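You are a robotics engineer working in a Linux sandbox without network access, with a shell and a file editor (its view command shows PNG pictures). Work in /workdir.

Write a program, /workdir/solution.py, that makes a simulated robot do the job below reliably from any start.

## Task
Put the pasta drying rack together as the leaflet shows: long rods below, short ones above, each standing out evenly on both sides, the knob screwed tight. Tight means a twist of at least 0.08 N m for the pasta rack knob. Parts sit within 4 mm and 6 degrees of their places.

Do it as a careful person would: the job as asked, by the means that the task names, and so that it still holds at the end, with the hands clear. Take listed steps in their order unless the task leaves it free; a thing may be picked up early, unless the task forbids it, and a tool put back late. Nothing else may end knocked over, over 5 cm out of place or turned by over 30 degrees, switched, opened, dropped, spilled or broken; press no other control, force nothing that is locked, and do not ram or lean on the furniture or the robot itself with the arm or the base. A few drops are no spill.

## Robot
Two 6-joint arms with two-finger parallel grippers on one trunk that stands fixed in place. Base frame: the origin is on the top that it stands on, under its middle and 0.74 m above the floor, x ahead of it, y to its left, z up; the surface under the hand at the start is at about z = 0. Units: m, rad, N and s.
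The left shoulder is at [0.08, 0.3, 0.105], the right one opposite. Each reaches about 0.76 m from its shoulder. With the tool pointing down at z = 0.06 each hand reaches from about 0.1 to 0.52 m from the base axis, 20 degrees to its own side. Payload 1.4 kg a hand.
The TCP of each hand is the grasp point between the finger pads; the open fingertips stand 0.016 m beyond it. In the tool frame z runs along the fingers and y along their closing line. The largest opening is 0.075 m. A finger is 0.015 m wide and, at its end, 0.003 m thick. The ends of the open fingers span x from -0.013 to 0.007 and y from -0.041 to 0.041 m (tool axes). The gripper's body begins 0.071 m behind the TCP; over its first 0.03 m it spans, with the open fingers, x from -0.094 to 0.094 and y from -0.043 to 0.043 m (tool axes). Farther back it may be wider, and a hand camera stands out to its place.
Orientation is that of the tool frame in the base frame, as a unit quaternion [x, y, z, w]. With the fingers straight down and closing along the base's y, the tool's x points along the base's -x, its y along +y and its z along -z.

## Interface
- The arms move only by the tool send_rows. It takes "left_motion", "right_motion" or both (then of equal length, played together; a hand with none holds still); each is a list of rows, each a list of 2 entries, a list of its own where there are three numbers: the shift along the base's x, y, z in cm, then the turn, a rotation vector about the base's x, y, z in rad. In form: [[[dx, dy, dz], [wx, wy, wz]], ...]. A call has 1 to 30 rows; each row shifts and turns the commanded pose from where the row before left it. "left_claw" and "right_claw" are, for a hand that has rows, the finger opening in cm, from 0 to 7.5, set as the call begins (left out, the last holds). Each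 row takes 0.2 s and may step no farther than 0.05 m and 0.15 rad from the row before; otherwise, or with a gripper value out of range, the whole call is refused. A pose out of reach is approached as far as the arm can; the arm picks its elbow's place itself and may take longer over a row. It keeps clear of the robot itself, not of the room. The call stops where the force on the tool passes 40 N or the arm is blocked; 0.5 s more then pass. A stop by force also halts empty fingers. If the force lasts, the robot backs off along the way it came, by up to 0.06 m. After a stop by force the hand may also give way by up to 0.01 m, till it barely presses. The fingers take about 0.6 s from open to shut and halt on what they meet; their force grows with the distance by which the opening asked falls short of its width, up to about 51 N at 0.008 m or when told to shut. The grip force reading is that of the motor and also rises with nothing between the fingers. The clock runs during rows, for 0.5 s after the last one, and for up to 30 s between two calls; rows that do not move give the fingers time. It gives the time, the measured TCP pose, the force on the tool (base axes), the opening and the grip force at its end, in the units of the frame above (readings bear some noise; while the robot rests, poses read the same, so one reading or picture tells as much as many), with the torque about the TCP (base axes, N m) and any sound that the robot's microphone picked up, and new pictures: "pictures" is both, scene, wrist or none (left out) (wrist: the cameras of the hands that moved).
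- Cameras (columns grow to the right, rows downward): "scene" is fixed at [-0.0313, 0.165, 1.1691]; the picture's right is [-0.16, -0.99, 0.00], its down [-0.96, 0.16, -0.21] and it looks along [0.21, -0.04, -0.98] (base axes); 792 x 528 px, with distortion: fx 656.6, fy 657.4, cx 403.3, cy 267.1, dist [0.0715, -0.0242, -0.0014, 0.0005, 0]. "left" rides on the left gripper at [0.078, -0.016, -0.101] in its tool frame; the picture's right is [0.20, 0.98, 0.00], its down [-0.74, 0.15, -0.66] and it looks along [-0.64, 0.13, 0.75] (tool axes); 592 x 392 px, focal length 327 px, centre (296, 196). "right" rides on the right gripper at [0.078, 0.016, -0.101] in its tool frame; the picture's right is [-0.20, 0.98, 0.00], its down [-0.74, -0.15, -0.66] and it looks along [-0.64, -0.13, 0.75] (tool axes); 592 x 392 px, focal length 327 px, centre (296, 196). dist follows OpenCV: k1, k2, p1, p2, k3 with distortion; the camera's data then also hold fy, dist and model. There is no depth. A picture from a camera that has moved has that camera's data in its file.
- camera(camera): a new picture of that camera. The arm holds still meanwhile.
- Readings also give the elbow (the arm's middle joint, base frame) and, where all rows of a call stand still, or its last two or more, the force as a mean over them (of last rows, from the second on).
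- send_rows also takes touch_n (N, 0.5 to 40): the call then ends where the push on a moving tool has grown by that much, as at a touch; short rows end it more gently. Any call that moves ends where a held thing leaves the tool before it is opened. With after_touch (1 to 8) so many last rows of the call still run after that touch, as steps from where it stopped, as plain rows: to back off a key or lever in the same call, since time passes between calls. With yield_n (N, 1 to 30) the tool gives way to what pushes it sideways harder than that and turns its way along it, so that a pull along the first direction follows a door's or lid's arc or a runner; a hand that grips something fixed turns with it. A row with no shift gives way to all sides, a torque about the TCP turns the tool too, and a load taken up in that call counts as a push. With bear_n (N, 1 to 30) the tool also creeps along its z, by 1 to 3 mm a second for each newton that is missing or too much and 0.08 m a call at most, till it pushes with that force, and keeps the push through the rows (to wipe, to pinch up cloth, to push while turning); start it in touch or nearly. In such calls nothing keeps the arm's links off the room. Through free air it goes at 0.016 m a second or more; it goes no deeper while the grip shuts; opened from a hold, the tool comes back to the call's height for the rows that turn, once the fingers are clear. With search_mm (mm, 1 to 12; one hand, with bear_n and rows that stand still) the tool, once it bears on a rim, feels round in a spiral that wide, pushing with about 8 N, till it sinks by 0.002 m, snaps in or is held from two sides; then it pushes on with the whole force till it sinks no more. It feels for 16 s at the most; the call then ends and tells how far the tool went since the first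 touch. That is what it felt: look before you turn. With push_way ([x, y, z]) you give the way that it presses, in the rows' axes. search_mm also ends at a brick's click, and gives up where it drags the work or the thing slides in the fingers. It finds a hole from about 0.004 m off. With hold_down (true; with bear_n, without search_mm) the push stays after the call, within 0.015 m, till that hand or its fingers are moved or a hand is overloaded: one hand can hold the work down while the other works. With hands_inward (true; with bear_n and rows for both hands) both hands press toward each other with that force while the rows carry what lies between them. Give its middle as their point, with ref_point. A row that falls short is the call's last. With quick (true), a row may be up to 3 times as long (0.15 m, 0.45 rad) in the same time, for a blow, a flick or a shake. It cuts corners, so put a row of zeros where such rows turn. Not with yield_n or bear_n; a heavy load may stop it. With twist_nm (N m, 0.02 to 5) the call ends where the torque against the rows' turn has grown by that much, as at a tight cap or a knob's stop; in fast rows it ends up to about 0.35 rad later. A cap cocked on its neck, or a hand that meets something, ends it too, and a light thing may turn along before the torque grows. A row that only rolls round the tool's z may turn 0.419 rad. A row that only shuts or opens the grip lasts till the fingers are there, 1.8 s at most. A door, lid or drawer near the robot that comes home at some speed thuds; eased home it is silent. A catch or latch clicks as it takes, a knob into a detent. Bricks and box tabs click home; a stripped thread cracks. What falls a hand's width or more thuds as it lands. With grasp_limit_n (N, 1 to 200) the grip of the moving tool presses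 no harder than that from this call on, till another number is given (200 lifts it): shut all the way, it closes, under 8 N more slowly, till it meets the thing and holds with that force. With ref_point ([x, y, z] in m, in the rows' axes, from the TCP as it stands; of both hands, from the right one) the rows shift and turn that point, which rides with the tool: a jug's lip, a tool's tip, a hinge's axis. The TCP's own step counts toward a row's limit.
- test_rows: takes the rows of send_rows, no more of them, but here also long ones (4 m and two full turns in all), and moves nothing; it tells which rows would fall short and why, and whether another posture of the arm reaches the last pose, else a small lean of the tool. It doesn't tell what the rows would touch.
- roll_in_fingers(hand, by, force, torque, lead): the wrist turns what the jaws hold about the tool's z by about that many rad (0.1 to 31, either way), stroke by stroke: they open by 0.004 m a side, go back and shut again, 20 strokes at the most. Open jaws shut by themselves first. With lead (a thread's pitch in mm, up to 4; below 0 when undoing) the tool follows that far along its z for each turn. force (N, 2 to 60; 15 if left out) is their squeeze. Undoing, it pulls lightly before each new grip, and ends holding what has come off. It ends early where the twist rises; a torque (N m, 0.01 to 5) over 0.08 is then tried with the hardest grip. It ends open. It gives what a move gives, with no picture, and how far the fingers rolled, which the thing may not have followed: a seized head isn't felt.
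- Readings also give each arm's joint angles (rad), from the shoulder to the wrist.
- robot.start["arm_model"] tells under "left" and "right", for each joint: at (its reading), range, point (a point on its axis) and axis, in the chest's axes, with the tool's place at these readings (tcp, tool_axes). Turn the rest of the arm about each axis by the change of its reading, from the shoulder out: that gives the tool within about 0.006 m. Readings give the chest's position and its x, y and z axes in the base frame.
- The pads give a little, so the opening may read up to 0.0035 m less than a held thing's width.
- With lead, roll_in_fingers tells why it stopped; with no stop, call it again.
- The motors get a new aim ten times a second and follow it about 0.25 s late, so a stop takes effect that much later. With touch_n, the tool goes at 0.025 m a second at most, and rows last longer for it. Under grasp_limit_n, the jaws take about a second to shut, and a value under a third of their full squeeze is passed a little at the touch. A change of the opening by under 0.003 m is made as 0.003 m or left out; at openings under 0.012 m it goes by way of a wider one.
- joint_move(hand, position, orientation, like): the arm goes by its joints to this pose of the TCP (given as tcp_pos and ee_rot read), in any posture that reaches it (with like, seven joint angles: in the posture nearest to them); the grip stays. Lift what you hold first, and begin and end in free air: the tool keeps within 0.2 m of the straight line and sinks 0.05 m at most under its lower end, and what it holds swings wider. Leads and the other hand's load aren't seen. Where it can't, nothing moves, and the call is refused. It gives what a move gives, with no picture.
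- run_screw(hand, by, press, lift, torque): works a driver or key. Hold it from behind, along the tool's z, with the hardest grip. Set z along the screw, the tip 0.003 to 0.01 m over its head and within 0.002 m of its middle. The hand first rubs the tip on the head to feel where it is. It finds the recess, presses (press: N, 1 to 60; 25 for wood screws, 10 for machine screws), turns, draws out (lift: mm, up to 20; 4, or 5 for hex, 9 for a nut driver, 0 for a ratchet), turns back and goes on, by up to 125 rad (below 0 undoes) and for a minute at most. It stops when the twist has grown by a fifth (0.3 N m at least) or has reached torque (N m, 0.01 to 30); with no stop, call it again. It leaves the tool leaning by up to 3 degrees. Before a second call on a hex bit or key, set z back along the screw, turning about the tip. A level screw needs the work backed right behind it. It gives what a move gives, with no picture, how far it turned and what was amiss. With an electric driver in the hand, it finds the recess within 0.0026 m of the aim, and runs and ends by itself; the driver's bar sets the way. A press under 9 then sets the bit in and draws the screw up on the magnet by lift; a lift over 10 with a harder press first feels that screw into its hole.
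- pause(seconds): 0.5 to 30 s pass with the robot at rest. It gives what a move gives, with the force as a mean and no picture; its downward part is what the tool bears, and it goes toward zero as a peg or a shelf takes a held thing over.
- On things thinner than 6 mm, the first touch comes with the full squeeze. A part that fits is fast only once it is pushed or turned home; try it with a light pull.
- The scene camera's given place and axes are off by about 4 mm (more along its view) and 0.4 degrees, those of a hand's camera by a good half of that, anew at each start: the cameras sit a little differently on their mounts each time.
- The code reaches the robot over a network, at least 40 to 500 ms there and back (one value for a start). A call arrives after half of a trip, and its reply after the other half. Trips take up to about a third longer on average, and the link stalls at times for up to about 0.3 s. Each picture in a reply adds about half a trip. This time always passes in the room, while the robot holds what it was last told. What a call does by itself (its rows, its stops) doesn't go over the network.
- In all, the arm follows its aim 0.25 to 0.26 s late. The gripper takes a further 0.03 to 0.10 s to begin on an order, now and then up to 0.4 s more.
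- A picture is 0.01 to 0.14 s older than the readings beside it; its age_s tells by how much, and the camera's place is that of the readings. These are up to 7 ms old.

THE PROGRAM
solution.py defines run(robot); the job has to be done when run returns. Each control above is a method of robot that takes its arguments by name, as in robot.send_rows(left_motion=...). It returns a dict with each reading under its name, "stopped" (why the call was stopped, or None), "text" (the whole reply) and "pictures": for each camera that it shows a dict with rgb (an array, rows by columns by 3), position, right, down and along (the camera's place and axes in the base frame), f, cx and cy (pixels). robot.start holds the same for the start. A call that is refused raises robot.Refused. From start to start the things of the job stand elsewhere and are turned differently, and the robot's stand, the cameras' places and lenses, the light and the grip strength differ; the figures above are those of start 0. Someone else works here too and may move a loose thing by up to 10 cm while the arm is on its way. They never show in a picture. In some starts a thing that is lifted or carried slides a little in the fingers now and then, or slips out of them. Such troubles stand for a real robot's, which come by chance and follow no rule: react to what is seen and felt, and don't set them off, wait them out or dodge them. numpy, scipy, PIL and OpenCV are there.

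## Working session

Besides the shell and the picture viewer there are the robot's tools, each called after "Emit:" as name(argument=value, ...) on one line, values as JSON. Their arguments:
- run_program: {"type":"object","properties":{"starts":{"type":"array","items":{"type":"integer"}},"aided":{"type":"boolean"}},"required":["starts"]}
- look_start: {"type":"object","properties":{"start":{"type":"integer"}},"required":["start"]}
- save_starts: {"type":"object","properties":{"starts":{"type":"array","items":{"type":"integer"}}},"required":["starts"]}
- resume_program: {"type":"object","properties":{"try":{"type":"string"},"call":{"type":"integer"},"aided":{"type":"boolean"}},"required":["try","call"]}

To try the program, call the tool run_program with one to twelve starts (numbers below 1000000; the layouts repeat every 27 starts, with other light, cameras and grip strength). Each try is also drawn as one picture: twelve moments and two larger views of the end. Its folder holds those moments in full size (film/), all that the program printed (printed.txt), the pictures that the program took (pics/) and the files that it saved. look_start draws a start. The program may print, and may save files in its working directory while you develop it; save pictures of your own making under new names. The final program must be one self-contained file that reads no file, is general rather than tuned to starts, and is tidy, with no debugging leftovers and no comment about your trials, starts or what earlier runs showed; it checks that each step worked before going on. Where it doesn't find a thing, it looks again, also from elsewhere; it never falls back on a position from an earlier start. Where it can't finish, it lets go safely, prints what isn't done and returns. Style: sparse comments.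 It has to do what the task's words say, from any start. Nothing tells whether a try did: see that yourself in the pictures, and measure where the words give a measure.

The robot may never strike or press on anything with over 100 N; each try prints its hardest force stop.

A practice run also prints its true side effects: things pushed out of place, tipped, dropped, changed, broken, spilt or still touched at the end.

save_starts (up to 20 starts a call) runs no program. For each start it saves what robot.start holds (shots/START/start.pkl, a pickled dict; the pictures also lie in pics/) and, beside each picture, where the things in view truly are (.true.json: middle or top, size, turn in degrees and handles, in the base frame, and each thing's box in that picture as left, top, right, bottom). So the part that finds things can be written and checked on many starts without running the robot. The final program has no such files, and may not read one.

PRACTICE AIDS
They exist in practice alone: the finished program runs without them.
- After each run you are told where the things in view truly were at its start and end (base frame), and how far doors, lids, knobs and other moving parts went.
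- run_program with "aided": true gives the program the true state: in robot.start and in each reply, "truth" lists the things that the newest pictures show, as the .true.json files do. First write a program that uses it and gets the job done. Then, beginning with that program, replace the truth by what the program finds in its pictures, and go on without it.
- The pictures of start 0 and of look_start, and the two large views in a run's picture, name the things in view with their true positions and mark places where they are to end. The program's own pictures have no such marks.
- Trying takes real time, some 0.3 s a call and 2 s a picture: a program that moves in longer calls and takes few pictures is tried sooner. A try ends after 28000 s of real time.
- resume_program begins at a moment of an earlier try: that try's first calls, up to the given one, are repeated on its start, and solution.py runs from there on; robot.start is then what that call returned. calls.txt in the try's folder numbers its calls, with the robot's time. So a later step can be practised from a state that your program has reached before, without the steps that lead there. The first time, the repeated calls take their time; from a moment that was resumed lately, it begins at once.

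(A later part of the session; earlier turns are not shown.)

```bash
cd /workdir && cat dev/src/e_arm.py dev/src/f_cell.py
```

```text
# ---------------------------------------------------------------- moving one arm

class Arm(Linkage):
    """Postures and poses given to an arm are true ones; it works out the readings and leads them past friction."""

    FRICTION = np.array([5.7, 5.5, 9, 11, 10, 7.4]) * 1e-3
    LOAD_FRICTION = np.array([0, 1.1, 0, 0, 0, 0]) * 1e-3
    DROOP = np.array([0, 0.4, 0.3, 0, 0, 0]) * 1e-3
    STIFFNESS = np.array([80, 80, 80, 20, 20, 20])

    def __init__(self, cell, name):
        super().__init__(cell.belief, name, read_joints(name, cell.robot.start))
        self.cell, self.held, self.busy, self.claim = cell, None, False, NO_BALLS
        self.note(cell.robot.start)
        self.aim, self.aim_doubt = chain(self.side, self.read)[6], 1

    def note(self, reply):
        self.take_reading(read_joints(self.name, reply))
        self.opening = reply[self.name + '_gripper_width']

    def load(self):
        """Balls round what the hand holds, in the tool's axes."""
        return place_balls(self.held.seen_from(self), self.held.shape.balls) if self.held else NO_BALLS

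    def balls(self, q=None, opening=None, load=NO_BALLS):
        links = self.links(self.joints if q is None else q)
        return np.concatenate([arm_balls(links, self.opening if opening is None else opening), place_balls(links[6], load)], -2)

    def room(self, T):
        return joint_room(self.posture(T) - self.error(self.terms)) / 0.2 - 0.15

    def holding(self, T):
        """The pose of the hand that puts what it holds at T."""
        return T @ inverse(self.held.seen_from(self))

    def lost_hold(self):
        return self.held is not None and self.opening < self.held.shape.width - 0.007

    def send(self, aims, opening=None):
        rows = []
        for aim in aims:
            row = np.array([(aim - self.aim)[:3, 3] * 100, spin_of(aim @ inverse(self.aim))])
            pieces = int(max(norm(row[0]) / 4.9, norm(row[1]) / 0.148)) + 1
            rows += [(row / pieces).tolist()] * pieces
            self.aim = aim
        claw = {} if opening is None else {self.name + '_claw': opening * 100}
        for i in range(0, len(rows), 30):
            reply = self.cell.robot.send_rows(**{self.name + '_motion': rows[i:i + 30]}, **claw)
            for arm in self.cell.arms:
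                arm.note(reply)
            if reply['stopped'] or 'out of reach' in reply['text']:
                self.aim, self.aim_doubt = chain(self.side, self.read)[6], 20
                raise Setback(f"the {self.name} arm stopped: {reply['stopped'] or 'out of reach'}")
            if self.lost_hold():
                raise Setback(f'the {self.held.name} has left the fingers')

    def set_jaws(self, opening):
        self.send([self.aim] * 3, opening)

    def aim_for(self, q, way, press=0):
        """The aim that brings the joints to q when they come the given way (+1, -1, or 0 to rest), pressing down (N)."""
        torque, T = weight_torques(self.side, q), chain(self.side, q)[6]
        point = carry(T @ self.held.local, self.held.shape.middle) if self.held else T[:3, 3]
        lift = (self.held.shape.weight if self.held else 0) - press
        lead = ((self.FRICTION + self.LOAD_FRICTION * abs(torque)) * way - self.DROOP * torque
                + np.r_[EZ, np.cross(point, EZ)] @ screws(self.side, q) * lift / self.STIFFNESS)
        return chain(self.side, np.clip(self.reading_for(q) + lead, JOINT_LOW + 0.005, JOINT_HIGH - 0.005))[6]

    def learn(self, T, drift=0.1):
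        """Takes a part of what a free move missed pose T by as an error in the record of the robot's aim."""
        self.aim_doubt = gain = (self.aim_doubt + drift) / (self.aim_doubt + drift + 1)
        off = inverse(T) @ self.pose
        self.aim = self.aim @ nudge(gain * np.r_[off[:3, 3].clip(-0.008, 0.008), spin_of(off).clip(-0.03, 0.03)])

    def drive(self, path, pace=1.0, opening=None, press=0):
        """Follows a dense path of postures, easing in and out."""
        path = np.vstack([self.joints, path])
        tools = chain(self.side, path)[6]
        far, wide = gap(tools[:-1], tools[1:])
        time = np.r_[0, np.cumsum(np.max([far / 0.04, wide / 0.13, abs(np.diff(path, axis=0)).max(1) / 0.15], 0) + 1e-9)] / pace
        steps = np.cumsum(np.r_[0.3, 0.7, np.ones(int(time[-1])), 0.7, 0.3, 0.1])
        stops = np.array([np.interp(steps / steps[-1] * time[-1], time, joint) for joint in path.T]).T
        aims, way = [], np.zeros(6)
        for i, (before, q) in enumerate(zip(np.vstack([path[0], stops]), stops)):
            way = np.clip(way + (q - before) / 0.002, -1, 1)
            aims.append(self.aim_for(q, way, min(press, 6 * (i + 1))))
        self.send(aims + [aims[-1]] * (3 if press > 6 else 1) + [self.aim_for(path[-1], 0)], opening)

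    def follow(self, poses, pace=0.5, **options):
        path = self.posture(poses)
        if joint_room(path).min() < -0.08:
            raise Setback(f'the {self.name} arm cannot go that way')
        self.drive(path, pace, **options)

    def glide(self, T, pace=0.5, **options):
        self.follow(line(self.pose, T), pace, **options)

    def settle(self, T, within, onward, point=np.zeros(3), tries=6):
        """Comes at pose T again and again, each joint from the same side, until a point of the hand is on its line."""
        goal = self.posture(T)
        run_up = goal - self.posture(shift(-0.005 * onward) @ T)
        way = np.where(run_up < -0.001, -1, 1)
        run_up = way * np.clip(abs(run_up), 0.008, 0.04)
        for _ in range(tries):
            off = carry(self.pose, point) - carry(T, point)
            if norm(off - 0.7 * (off @ onward) * onward) < within and gap(self.pose, T)[1] < 0.015:
                break
            if gap(self.pose, T)[0] > 0.004 or gap(self.pose, T)[1] > 0.03:
                self.glide(T, 0.3)
            else:
                self.send([self.aim_for(goal - run_up, -way)] * 2
                          + [self.aim_for(goal - run_up * s, way) for s in (0.8, 0.4, 0.1, 0, 0)] + [self.aim_for(goal, 0.5 * way)])
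            self.learn(T, 0.6)


# ---------------------------------------------------------------- both arms among the things on the table

PARKS = np.array([[swung, *fold, 0, 0] for fold in ((-0.6, 1.65, 1.25), (-0.8, 1.3, 1.3), (-0.5, 0.7, 1.3))
                  for swung in (0, 0.5, 1, 1.5)])
MARGIN = 0.02


class Cell:
    """Finds ways and viewpoints for the arms and keeps the belief in step with the pictures."""

    def __init__(self, robot):
        self.robot, self.belief, self.dice = robot, Belief(), np.random.default_rng(0)
        self.arms = [Arm(self, name) for name in ('left', 'right')]
        self.scene_camera = Thing(self.belief, 'scene')
        self.scene_camera.put(camera_pose(robot.start['pictures']['scene']), spread([4, 4, 8], 0.4))
        picture = robot.start['pictures']['left']
        self.lens, self.picture_size = (picture['f'], np.array([picture['cx'], picture['cy']])), np.shape(picture['rgb'])[:2]
        self.things, self.rack = [], []
        self.bounds = np.array([[-0.25, -0.45, 0.06], [0.44, 0.43, 1]])

    def add(self, name, shape):
        self.things.append(Thing(self.belief, name, shape))
        return self.things[-1]

    def other(self, arm):
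        return self.arms[arm is self.arms[0]]

    def obstacles(self, *without, rack_move=np.eye(4)):
        without = [*without, *(arm.held for arm in self.arms)]
        return {thing: rack_move @ thing.pose if thing in self.rack else thing.pose
                for thing in self.things if thing.known and thing not in without}

    def clearance(self, arm, q, obstacles, opening=None, load=None, touch=None, strangers=NO_BALLS):
        """The least gap of each posture. Given things that the load may touch, it and the fingers may come near to all."""
        balls = arm.balls(q, opening, arm.load() if load is None else load)
        moving = np.delete(balls, [ARM_END - 2, ARM_END - 1], -2)
        centres, radii = moving[..., :3], moving[..., 3]
        index = np.arange(radii.shape[-1])
        carried = index >= ARM_END - 2
        close, outer = ((index < FINGER_END) | carried) & (touch is not None), (index < HAND_END) | carried
        gaps = centres[..., 2] - radii + close * (0.004 + carried)
        for thing, T in obstacles.items():
            apart = thing.shape.distance(carry(inverse(T), centres)) - radii
            gaps = np.minimum(gaps, apart + carried * (thing in (touch or ())))
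        gaps *= np.where(close, 4, 1)
        room = np.minimum(centres - self.bounds[0], self.bounds[1] - centres).min(-1) - radii + MARGIN
        own = ball_gaps(moving[..., outer, :], balls[..., WRIST_END + 1:ARM_END, :]).min(-1)
        return np.minimum(np.min([gaps, room, ball_gaps(moving, np.vstack([MAST, strangers])) - 0.01], (0, -1)), own)

    def ease(self, arm, T, obstacles, load=None, **how):
        """Near 1 where the hand can take pose T with room to spare; below 0 where it cannot."""
        ease = arm.room(T)
        able = ease > 0
        if able.any():
            load = load[able] if np.ndim(load) > 2 else load
            ease[able] = np.minimum(ease[able], self.clearance(arm, arm.posture(T[able]), obstacles, load=load, **how) / 0.03 - 0.1)
        return np.tanh(ease)

    def route(self, arm, goal):
        """Postures that lead to the goal, from trees grown at both ends; None if there is no way."""
        start, other = arm.joints, self.other(arm)
        how = dict(obstacles=self.obstacles(), load=arm.load(), strangers=other.balls(load=other.load()))
        ends = np.array([start, goal])
        tight = self.clearance(arm, ends, **how) - 0.002

        def between(a, b):
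            return np.linspace(a, b, int(norm(b - a) / 0.035) + 2)

        def free(path):
            need = np.minimum(MARGIN, (tight + 0.04 * norm(path[:, None] - ends, axis=2)).min(1))
            return np.cumprod(self.clearance(arm, path, **how) > need).sum()

        def joins(a, b):
            return free(between(a, b)) == len(between(a, b))

        trees, corners = ([[start]], [[goal]]), [start, goal] if joins(start, goal) else None
        for i in range(600):
            if corners:
                break
            mine, theirs = trees[i % 2], trees[1 - i % 2]
            blend = self.dice.dirichlet([1, 1, 1]) @ [start, goal, np.r_[ends[i % 2, 0], -0.4, 1.2, 1, ends[i % 2, 4:]]]
            target = np.clip(blend + self.dice.normal(0, min(0.1 + i / 80, 0.8), 6), JOINT_LOW + 0.15, JOINT_HIGH - 0.15)
            target[2] = np.clip(target[2], 0.6, 2.7)
            branch = min(mine, key=lambda b: norm(b[-1] - target))
            path = between(branch[-1], target)
            reached = free(path)
            if reached > 3:
                mine.append(branch + [path[reached - 2]])
                near = min(theirs, key=lambda b: norm(b[-1] - mine[-1][-1]))
                if joins(mine[-1][-1], near[-1]):
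                    corners = (mine[-1] + near[::-1])[::1 - 2 * (i % 2)]
        if not corners:
            return None
        path = np.vstack([between(a, b) for a, b in zip(corners, corners[1:])])
        for _ in range(20 * (len(corners) > 2)):
            i, j = np.sort(self.dice.integers(len(path), size=2))
            if joins(path[i], path[j]):
                path = np.vstack([path[:i], between(path[i], path[j]), path[j:]])
        return path

    def move(self, arm, goal, **options):
        other = self.other(arm)
        self.make_room(other, arm.balls(goal, load=arm.load()))
        path = self.route(arm, goal)
        if path is None and not other.busy:
            self.park(other, arm.balls(goal, load=arm.load()))
            path = self.route(arm, goal)
        if path is None:
            raise Setback(f'no free way for the {arm.name} arm')
        arm.drive(path, **options)
        arm.learn(arm.links(goal)[6])

    def make_room(self, arm, balls):
        if not arm.busy and ball_gaps(arm.balls()[:ARM_END - 3], balls).min() < 0.025:
            self.park(arm, balls)

    def park(self, arm, balls=NO_BALLS):
        other = self.other(arm)
        postures = PARKS * [arm.side, 1, 1, 1, 1, 1]
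        gaps = self.clearance(arm, postures, self.obstacles(), strangers=np.vstack([other.balls(load=other.load()), other.claim, balls]))
        for goal in postures[np.argsort(-np.minimum(gaps, 0.035), kind='stable')[:4]]:
            path = self.route(arm, goal)
            if path is not None:
                return arm.drive(path)
        raise Setback(f'the {arm.name} arm cannot get out of the way')

    def reserve(self, arm, poses):
        """Keeps the other arm away from where this one is going to work."""
        arm.claim = np.vstack(arm.balls(arm.posture(np.array(poses)), OPEN, arm.load()))
        self.make_room(self.other(arm), arm.claim)

    def picture(self, arm=None):
        """A view from an arm's camera or from the scene camera."""
        camera = arm.camera if arm else self.scene_camera
        picture = self.robot.camera(camera=camera.name)['pictures'][camera.name]
        if arm:
            arm.take_reading(joints_for(arm.side, camera_pose(picture) @ inverse(camera_mount(arm.side))))
        return View(picture, camera, self.arms)

    def in_sight(self, arm, cameras, points):
        """For each camera pose, the share of the points that it would show."""
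        hand = silhouette(self.picture_size, [pixels(camera_mount(arm.side), s, *self.lens)[0] for s in gripper_solids(OPEN)])
        free = cv2.erode(1 - hand.astype(np.float32), np.ones((25, 25), np.uint8), borderValue=0)
        shown = sample(free, pixels(cameras, points, *self.lens)[0]) > 0.9
        eyes = cameras[:, None, :3, 3]
        for thing in self.things:
            for drum in thing.shape.drums * thing.known:
                back = inverse(thing.pose)
                own = thing.shape.distance(carry(back, points)) < 0.005
                shown &= own | ~hits_drum(carry(back, eyes), carry(back, points), drum, 0.003)
        for ball in self.other(arm).balls():
            t = np.sum((ball[:3] - eyes) * (points - eyes), -1) / np.sum((points - eyes) ** 2, -1)
            shown &= norm(eyes + (points - eyes) * t.clip(0, 1)[..., None] - ball[:3], axis=-1) > ball[3]
        return shown.mean(1)

    def viewpoint(self, arm, points, distance, dislike):
        """A posture from which the arm's camera shows the points, and its cost."""
        n, middle, other = 16000, points.mean(0), self.other(arm)
        f, centre = self.lens
        rays = unit(np.c_[(self.dice.uniform((190, 45), (400, 190), (n, 2)) - centre) / f, np.ones(n)])
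        R = Rotation.from_quat(self.dice.normal(size=(n, 4))).as_matrix()
        cameras = frame(R, middle - (R @ rays[..., None])[..., 0] * self.dice.uniform(*distance, (n, 1)))
        tools = cameras @ inverse(arm.camera.seen_from(arm))
        strangers = np.vstack([other.balls(load=other.load()), other.claim])
        ease = self.ease(arm, tools, self.obstacles(), opening=OPEN, strangers=strangers)
        cameras, tools, ease = cameras[ease > 0.45], tools[ease > 0.45], ease[ease > 0.45]
        if not len(tools):
            return None, np.inf
        q, sight = arm.posture(tools), cameras[:, :3, 3] - middle
        strain = 0.5 * (1 - ease) + 0.2 * norm(q - arm.joints, axis=1) + ramp(abs(q[:, 0]), 1.1, 1.7) + ramp(tools[:, 2, 2], 0.1, 0.6)
        cost = 4 * (1 - self.in_sight(arm, cameras, points)) + 3 * norm(sight, axis=1) + strain + dislike(unit(sight), q)
        return q[cost.argmin()], cost.min()

    def look_at(self, points, distance, dislike, arm=None):
        """Takes the given arm, or the better of the free ones, to where it sees the points."""
        arms = [arm] if arm else [free for free in self.arms if not free.busy]
        for extra in (0, 0.05, 0.1, 0.2):
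            offers = [(*self.viewpoint(a, points, np.add(distance, extra), dislike), a) for a in arms]
            q, _, arm = min(offers, key=lambda offer: offer[1])
            if q is not None and self.route(arm, q) is not None:
                self.move(arm, q, opening=OPEN)
                return self.picture(arm)
        raise Setback('no place to look from')

    def look_round(self, points, axis, slant, sights, distance=(0.13, 0.38)):
        """Looks at a slant to the axis, from a side that the list of sights does not hold yet, and adds it."""
        def dislike(sight, _):
            alike = [(unit(np.cross(sight, axis)) @ unit(np.cross(old, axis))) ** 2 + 0.3 * sight @ old for old in sights]
            return 2.5 * abs(sight @ axis - slant) + 2.5 * sum(alike) / max(len(sights), 1)

        view = self.look_at(points, distance, dislike)
        sights.append(unit(view.pose[:3, 3] - points.mean(0)))
        return view

    def jolt(self, thing):
        """Allows for the thing having slid in the fingers, or having been pushed a little."""
        if thing.parent in self.arms:
            thing.loosen(level_doubt(thing.pose, thing.shape, 5, 5))
        else:
            thing = self.rack[0] if thing in self.rack else thing
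            thing.loosen(level_doubt(thing.pose, thing.shape, [8, 8, 0], [0, 0, 5]))

    def track(self, view, *things):
        """Fits the things to the view; gives the matches of those that it really shows."""
        before, known = self.belief.state, [thing for thing in self.things if thing.known]
        view.pose = view.camera.pose
        things = [thing for thing in things if np.sum(contour(view, thing, known)[3] == OUTLINE) > 8]

        def attempt(rough, jolted=None):
            self.belief.state = before
            if jolted:
                self.jolt(jolted)
            matches, surprise = fit(view, things, known, rough)
            worst = min(matches, key=lambda match: match.share(OUTLINE))
            merit = sum(match.share() for match in matches) - surprise / 200 - 0.15 * bool(jolted)
            return merit, worst, surprise, matches, self.belief.state

        while things:
            results = [attempt(True), attempt(False)]
            _, worst, surprise, *_ = max(results, key=lambda result: result[0])
            if worst.share() < 0.7 or surprise > 30:
                results.append(attempt(True, worst.thing))
            _, worst, surprise, matches, self.belief.state = max(results, key=lambda result: result[0])
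            view.pose = view.camera.pose
            if worst.share(OUTLINE) > 0.5 and surprise < 60:
                return {match.thing: match for match in matches}
            things.remove(worst.thing)
        self.belief.state = before
        view.pose = view.camera.pose
        return {}
```

```bash
cd /workdir && cat dev/src/g_survey.py dev/src/h_hands.py
```

```text
# ---------------------------------------------------------------- finding the parts

TABLE = lattice(np.arange(0, 0.72, 0.006), np.arange(-0.8, 0.8, 0.006), [0])


def from_above(sight, _):
    return 2 * ramp(sight[:, 2], 0.8, 0.3)


class Bench(Cell):
    """The cell with the rack's parts, and how to find them."""

    def __init__(self, robot):
        super().__init__(robot)
        self.foot, self.post, self.knob = self.add('foot', Foot()), self.add('post', Post()), self.add('knob', Knob())
        long, short = Rod(LONG), Rod(SHORT)
        self.rods = [self.add('long rod', long) for _ in range(4)] + [self.add('short rod', short) for _ in range(3)]
        self.rests = [self.add('long rods', Rest(LONG, 4)), self.add('short rods', Rest(SHORT, 3))]
        self.leaflet = self.add('leaflet', Leaflet())
        self.rack, self.unsure = [self.foot], {self.post, self.knob}

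    def survey(self):
        scenes = [self.picture()]
        for arm in self.arms:
            if self.foot.known:
                self.park(arm)
            else:
                arm.glide(shift([-0.08, 0, 0.03]) @ arm.pose, 1)
                arm.drive(np.linspace(arm.joints, PARKS[0], 20))
        scenes.append(self.picture())
        self.find(self.foot, scenes[:], 0.25 * EX, 0.45, least=0.4)
        views = scenes + [view for arm in self.arms for view in self.study_rack(5, arm)[-2:]]
        self.track(self.picture(), self.foot)
        for view in scenes:
            view.pose = self.scene_camera.pose
        middle = self.foot.pose[:3, 3]
        self.find(self.leaflet, views, middle + [0.25, 0.25, 0], least=0.62)
        for rest, rods, side in zip(self.rests, (self.rods[:4], self.rods[4:]), (1, -1)):
            self.find(rest, views, middle + 0.3 * side * EY)
            for rod, T in zip(rods, rest.pose @ rest.shape.seats):
                rod.put(T, level_doubt(T, rod.shape, [2, 2, 0.3], [0.1, 0.1, 0.4]), rest)
        self.find(self.post, views, middle + [0.2, -0.25, 0])
        self.find(self.knob, views, middle - 0.35 * EY)
        self.widen_bounds()

    def widen_bounds(self):
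        """The table is free as far out as things lie on it, and a little beyond."""
        spots = np.vstack([carry(thing.pose, thing.shape.solids[0]) for thing in self.things])
        self.bounds[0, 1:] = min(self.bounds[0, 1], -0.55, spots[:, 1].min() - 0.15), -1
        self.bounds[1, :2] = 0.72, max(self.bounds[1, 1], spots[:, 1].max() + 0.05)

    def find(self, thing, views, near, within=0.8, least=0.5):
        """Scans the views for the thing, and adds views of the likeliest unseen places until it shows."""
        shape = thing.shape
        family = self.rack if thing is self.foot else [other for other in self.things if thing in (other, other.parent)]
        places = TABLE[norm((TABLE - near)[:, :2], axis=1) < within]
        hope = np.exp(-norm(places - near, axis=1) / 0.25)
        for _ in range(10):
            for view in views:
                view.blank([other for other in self.things if other.known and other not in family])
            T, score = scan_table(views, shape, places)
            if score > least:
                return thing.put(T, level_doubt(T, shape, [10, 10, 0.2], [0.05, 0.05, 3]))
            seen = sum(sample(view.free, view.project(places)[0]) * (1 if view.camera.parent else 0.3) for view in views)
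            hint = 3 * (norm((places - carry(T, shape.middle))[:, :2], axis=1) < 0.02) if score > 0.3 else 0
            spot = places[np.argmax(hope * (1 + hint) / (seen + 0.3))]
            hope *= ramp(norm(places - spot, axis=1), -0.01, 0.2)
            views.append(self.look_at(spot + lathe([(0.06, 0), (0.15, 0)], 8), (0.3, 0.7), from_above))
        raise Setback(f'the {thing.name} cannot be found')

    def search(self, thing, **how):
        """Finds a thing that is not where it was."""
        near, views = carry(thing.pose, thing.shape.middle) * [1, 1, 0], [self.picture()]
        for arm in self.arms:
            if not arm.busy:
                self.park(arm)
        self.find(thing, views + [self.picture()], near, **how)

    def study_rack(self, count, arm=None):
        """Fits the rack, and with it the arms' errors, to so many unlike views; gives them."""
        views, postures = [], []

        def dislike(sight, q):
            slant = from_above(sight, q) if len(self.rack) == 1 else 2 * abs(sight[:, 2] - 0.5)
            return slant + sum(1.6 * np.exp(-norm(q - p, axis=1)) for p in postures)

        for _ in range(count + 4):
            near = len(views) > 1
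            profile = [(0.02, FOOT_HEIGHT), (0.06 if near else 0.1, FOOT_HEIGHT)] + [(0.02, 0.12), (0.02, 0.22)] * (len(self.rack) > 1)
            view = self.look_at(carry(self.foot.pose, lathe(profile, 8)), (0.18 if near else 0.25, 0.55), dislike, arm)
            postures.append(view.camera.parent.joints)
            if self.track_rack(view):
                views.append(view)
            else:
                self.search(self.foot, within=0.3, least=0.4)
            if len(views) == count:
                self.unsure.discard(self.foot)
                return views
        raise Setback('the foot is not where it was seen')

    def track_rack(self, view):
        """Fits the rack to the view, however it has been turned; gives the matches."""
        before, foot = self.belief.state, self.foot
        if not self.track(view, *self.rack[:2]):
            foot.loosen(spread([25, 25, 0], 0))
            before = self.belief.state
            if not self.track(view, *self.rack[:2]):
                return {}
        rods, scores = [rod for rod in self.rods if rod in self.rack], []
        for _ in range(60):
            holes = Match(view, self.rack[:2][-1], self.rack, 2).share(HOLE_RIM)
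            scores.append(np.mean([holes] + [rate([view], rod.shape, rod.pose) for rod in rods]))
            foot.displace(turn(Z, 3 * DEG))
        self.belief.state = before
        if max(scores) > 1.2 * scores[0] + 0.08:
            foot.displace(turn(Z, wrap(3 * DEG * np.argmax(scores), np.pi)))
            foot.loosen(spread([2, 2, 0], [0, 0, 6]))
        return self.track(view, *self.rack)

    def locate(self, thing):
        if thing not in self.unsure:
            return
        if thing is self.foot:
            self.study_rack(2)
        elif not self.study(thing):
            self.search(thing)
            if not self.study(thing):
                raise Setback(f'it is not clear how the {thing.name} lies')
        self.unsure.discard(thing)

    def study(self, thing):
        """Looks at a loose part from unlike sides until two views agree on how it lies."""
        shape, sights, seen = thing.shape, [], False
        for _ in range(5):
            points = carry(thing.pose, np.vstack(shape.balls[:, None, :3] + 0.015 * np.vstack([np.eye(3), -np.eye(3)])))
            view = self.look_round(points, EZ, 0.6 if thing is self.knob else 0.8, sights, (0.16, 0.45))
            before, local, parent = self.belief.state, thing.local, thing.parent

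            def merit(T):
                self.belief.state, thing.local, thing.parent = before, local, parent
                if T is not None:
                    thing.put(T, level_doubt(T, shape, [12, 12, 8], 4))
                match = self.track(view, thing).get(thing)
                if not match:
                    return 0
                return match.share(OUTLINE) + match.share(HOLE_RIM) + rate([view], shape, thing.pose) + 0.06 * (T is None)

            best = max([None] * seen + shape.lookalikes(thing.pose), key=merit)
            if merit(best):
                if best is None:
                    return True
                seen = True
            elif not seen:
                break
        return False


# ---------------------------------------------------------------- handling the parts

Plan = namedtuple('Plan', 'score arm hold symmetry way')
NO_PLAN = Plan(0, None, None, None, None)
RUN_UP, LIFT = 0.055, 0.06


def lowering(T):
    return slide(Z, np.array([LIFT, 0.002])) @ T


class Planner(Bench):
    """Chooses arms and holds, and what to move first where none will do."""

    def reach(self, arm, shape, holds, stages, touch=None):
        """For each hold, the ease of its worst stage under the best of the shape's symmetries, and that symmetry.

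        A stage is a pose of the part, how far the hand stands back from it, and the obstacles.
        With things that it may touch, the part counts as a load.
        """
        G = shape.symmetries[:, None] @ holds
        hands = np.array([T @ G @ slide(Z, -back) for T, back, _ in stages])
        load = place_balls(inverse(G), NO_BALLS if touch is None else shape.balls)
        how = dict(opening=shape.jaws[0], touch=touch or (), strangers=self.other(arm).balls()[ARM_END - 2:])
        ease = arm.room(hands).min(0)
        for hand, (_, _, obstacles) in zip(hands, stages):
            able = ease > 0
            ease[able] = np.minimum(ease[able], self.ease(arm, hand[able], obstacles, load[able], **how))
        return ease.max(0), shape.symmetries[ease.argmax(0)]

    def plan_carry(self, thing, T, ways, rack_move=np.eye(4)):
        """The best way to pick the thing up at T and lead it along one of the ways."""
        shape, obstacles, plans = thing.shape, self.obstacles(thing, rack_move=rack_move), [NO_PLAN]
        for arm in self.arms:
            pick, first = self.reach(arm, shape, shape.holds, [(T, 0, obstacles), (T, RUN_UP, obstacles), (lowering(T)[0], 0, obstacles)])
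            able = np.flatnonzero(pick > 0)
            for way in ways if len(able) else ():
                lead, last = self.reach(arm, shape, shape.holds[able], [(rack_move @ W, 0, obstacles) for W in way], self.rack)
                scores = np.minimum(1.3 * pick[able], lead) * (1 - shape.costs[able])
                i = scores.argmax()
                plans.append(Plan(scores[i], arm, shape.holds[able[i]], first[able[i]], way @ last[i]))
        return max(plans, key=lambda plan: plan.score)

    def plan_guide(self, thing, way, whole_rack=False):
        """The best way to take hold of a part of the rack and guide it along a way."""
        shape, plans = thing.shape, [NO_PLAN]
        stages = [(T, 0, self.obstacles(thing, rack_move=T @ inverse(way[0]) if whole_rack else np.eye(4)))
                  for T in way[np.linspace(0, len(way) - 1, 5).astype(int)]]
        for arm in self.arms:
            ease, first = self.reach(arm, shape, shape.holds, stages + [(thing.pose, RUN_UP, stages[0][2])])
            i = np.argmax(ease * (1 - shape.costs))
            plans.append(Plan(ease[i] * (1 - shape.costs[i]), arm, shape.holds[i], first[i], way @ first[i]))
        return max(plans, key=lambda plan: plan.score)

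    def elbow_room(self, balls, *without):
        """The least gap from the balls to the robot's fixed parts and to the things."""
        fixed = np.vstack([MAST] + [arm.balls()[ARM_END - 2:] for arm in self.arms])
        gaps = [thing.shape.distance(carry(inverse(T), balls[..., :3])) - balls[..., 3] for thing, T in self.obstacles(*without).items()]
        return np.min(gaps + [ball_gaps(balls, fixed)], (0, -1))

    def rack_fits(self, T):
        """Whether a whole rack could turn on the spot with its foot at T."""
        sweep = np.c_[lathe([(LONG / 2, 0.085), (LONG / 2, 0.125)], 32), np.full(64, ROD_RADIUS)]
        return self.elbow_room(place_balls(T, sweep), *self.rack) > 0.015

    def rack_moves(self):
        """Ways to shift and turn the rack on the table, each with its effort."""
        steps = lattice(np.arange(-3, 5) * 0.03, np.arange(-3, 4) * 0.03, np.arange(-3, 4) * 25 * DEG)
        ends = shift(steps * [1, 1, 0]) @ self.foot.pose @ turn(Z, steps[:, 2])
        rim = np.c_[ring(FOOT_RADIUS - 0.01, 0.015, 40), np.full(40, 0.01)]
        gaps = [self.elbow_room(place_balls(shift(steps * [s, s, 0]) @ self.foot.pose, rim), *self.rack) for s in (0, 0.3, 0.6, 1)]
        free = (np.min(gaps, 0) > np.minimum(gaps[0] - 0.001, 0.015)) & self.rack_fits(ends)
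        efforts = 12 * norm(steps[:, :2], axis=1) + 0.5 * abs(steps[:, 2])
        return list(zip(efforts[free], ends[free] @ inverse(self.foot.pose)))

    def free_spots(self, thing, count):
        shape, n = thing.shape, 3000
        spots = (shift(self.dice.uniform((0.1, -0.4, 0), (0.55, 0.4, 0), (n, 3))) @ turn(Z, self.dice.uniform(0, 2 * np.pi, n))
                 @ self.dice.choice(shape.restings, n))
        return spots[self.elbow_room(place_balls(spots, shape.balls), thing) > 0.03][:count]

    def plan_change(self, thing, ways, least):
        """A move of the rack, or else of the thing, after which a carry would score over least: handle and plan."""
        handle, moves, spots = self.rack[:2][-1], self.rack_moves(), [thing.pose, *self.free_spots(thing, 100)]

        @cache
        def drag(i):
            return self.plan_guide(handle, line(handle.pose, moves[i][1] @ handle.pose), True)

        @cache
        def relay(j):
            return self.plan_carry(thing, thing.pose, [lowering(spots[j])])

        options = [(effort + self.dice.uniform(0, 1.5) * effort, i, 0) for i, (effort, _) in enumerate(moves) if effort]
        options += [(1.2 + j / 50 + effort * self.dice.uniform(1, 40), i, j) for i, (effort, _) in enumerate(moves) for j in range(1, len(spots))]
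        best = least, None, NO_PLAN
        for tried, (_, i, j) in enumerate(sorted(options)[:300]):
            score = self.plan_carry(thing, spots[j], ways, moves[i][1]).score
            if score > best[0] and j:
                score = min(score, 3 * relay(j).score)
            if score > best[0] and moves[i][0]:
                score = min(score, 3 * drag(i).score)
            if score > best[0]:
                best = (score, handle, drag(i)) if moves[i][0] else (score, thing, relay(j))
            if best[1] and best[0] > 0.55 - tried / 400:
                break
        return best[1:]


class Hands(Planner):
    """Taking hold of parts, showing them to the cameras and letting them go."""

    def take(self, thing, plan):
        arm, (wide, tight) = plan.arm, thing.shape.jaws
        thing.displace(plan.symmetry)
        for rider in self.things:
            if rider.parent is thing:
                rider.local = inverse(plan.symmetry) @ rider.local

        def hand(back):
            return thing.pose @ plan.hold @ slide(Z, -back)

        self.reserve(arm, [hand(0), hand(RUN_UP), *(plan.way @ plan.hold if thing in self.rack else lowering(hand(0)))])
        self.move(arm, arm.posture(hand(RUN_UP)), opening=OPEN)
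        for back, opening in ((0.028, OPEN), (0, wide)):
            view = self.picture(arm)
            if not (self.track_rack(view) if thing in self.rack else self.track(view, thing)):
                raise Setback(f'the {thing.name} is not where it was seen')
            arm.busy = True
            if not back:
                arm.set_jaws(opening)
            arm.glide(hand(back), 0.3)
            if back:
                arm.settle(hand(back), 0.0015, arm.pose[:3, 2])
        arm.set_jaws(tight)
        if not tight and abs(arm.opening - thing.shape.width) > 0.005:
            raise Setback(f'the hand missed the {thing.name}')

    def lift(self, thing, plan):
        arm = plan.arm
        self.take(thing, plan)
        thing.attach(arm, spread(1.5, 1.5))
        arm.held = thing
        arm.glide(slide(Z, LIFT) @ arm.pose, 0.4)
        thing.loosen(spread(1, 1.5))
        self.track(self.picture(arm), thing)

    def release(self, arm, onto=None):
        """Opens the hand and draws it back the freest way."""
        thing, arm.held = arm.held, None
        if thing:
            thing.attach(onto, spread(2, 2))
        in_socket = self.foot.shape.distance(carry(inverse(self.foot.pose) @ arm.pose, 0.012 * EZ)) == 0
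        arm.set_jaws(0 if in_socket else min(arm.opening + 0.028, OPEN))
        leans = np.array([0, 20, -20, 40, -40, 60, -60][:1 if in_socket else 7]) * DEG
        hands = arm.pose @ shift(np.array([0.015, 0.03, 0.045])[:, None, None] * -turn(Y, leans)[:, :3, 2])
        ease = self.ease(arm, hands, self.obstacles(), touch=(), strangers=self.other(arm).balls()).min(0)
        arm.busy, arm.claim = False, NO_BALLS
        arm.glide(hands[-1, np.argmax(ease - 0.2 * abs(leans))], 0.4)

    def lay_down(self, arm, spot):
        thing = arm.held
        self.reserve(arm, arm.holding(lowering(spot)))
        self.move(arm, arm.posture(arm.holding(lowering(spot)[0])))
        self.track(self.picture(arm), thing)
        arm.glide(arm.holding(slide(Z, -0.002) @ spot), 0.3)
        self.release(arm)
        self.unsure.add(thing)

    def guide(self, thing, plan, press=0):
        """Takes hold of a part of the rack, moves it as the plan's way does and lets go."""
        change, arm = inverse(plan.way[0]) @ plan.way, plan.arm
        self.take(thing, plan)
        arm.follow(thing.pose @ change @ inverse(thing.seen_from(arm)), 0.3, press=press)
        if thing is self.rack[:2][-1] and not press:
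            end = thing.pose @ change[-1] @ self.foot.seen_from(thing)
            self.foot.put(shift(end[:3, 3] * [1, 1, 0]) @ turn(Z, bearing(end[:3, 0])), spread([6, 6, 0.2], [0.05, 0.05, 6]))
            self.unsure.add(self.foot)
        else:
            thing.displace(change[-1])
        self.release(arm)

    def fetch(self, thing, base, ways):
        """Lifts the thing in a hold that can lead it along one of the ways on the base; gives the arm and that way."""
        for changes_left in range(4, -1, -1):
            self.locate(self.foot)
            self.locate(thing)
            plan = self.plan_carry(thing, thing.pose, base.pose @ ways)
            score = plan.score * (base is not self.foot or self.rack_fits(self.foot.pose))
            if score > 0.25 or not changes_left:
                break
            handle, change = self.plan_change(thing, base.pose @ ways, 1.5 * score)
            if handle is thing:
                self.lift(thing, change)
                self.lay_down(change.arm, change.way[-1])
            elif handle:
                self.guide(handle, change)
            else:
                break
        if not plan.score:
            raise Setback(f'no hand can bring the {thing.name} to its place')
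        way = inverse(base.pose) @ plan.way
        self.lift(thing, plan)
        return plan.arm, way
```

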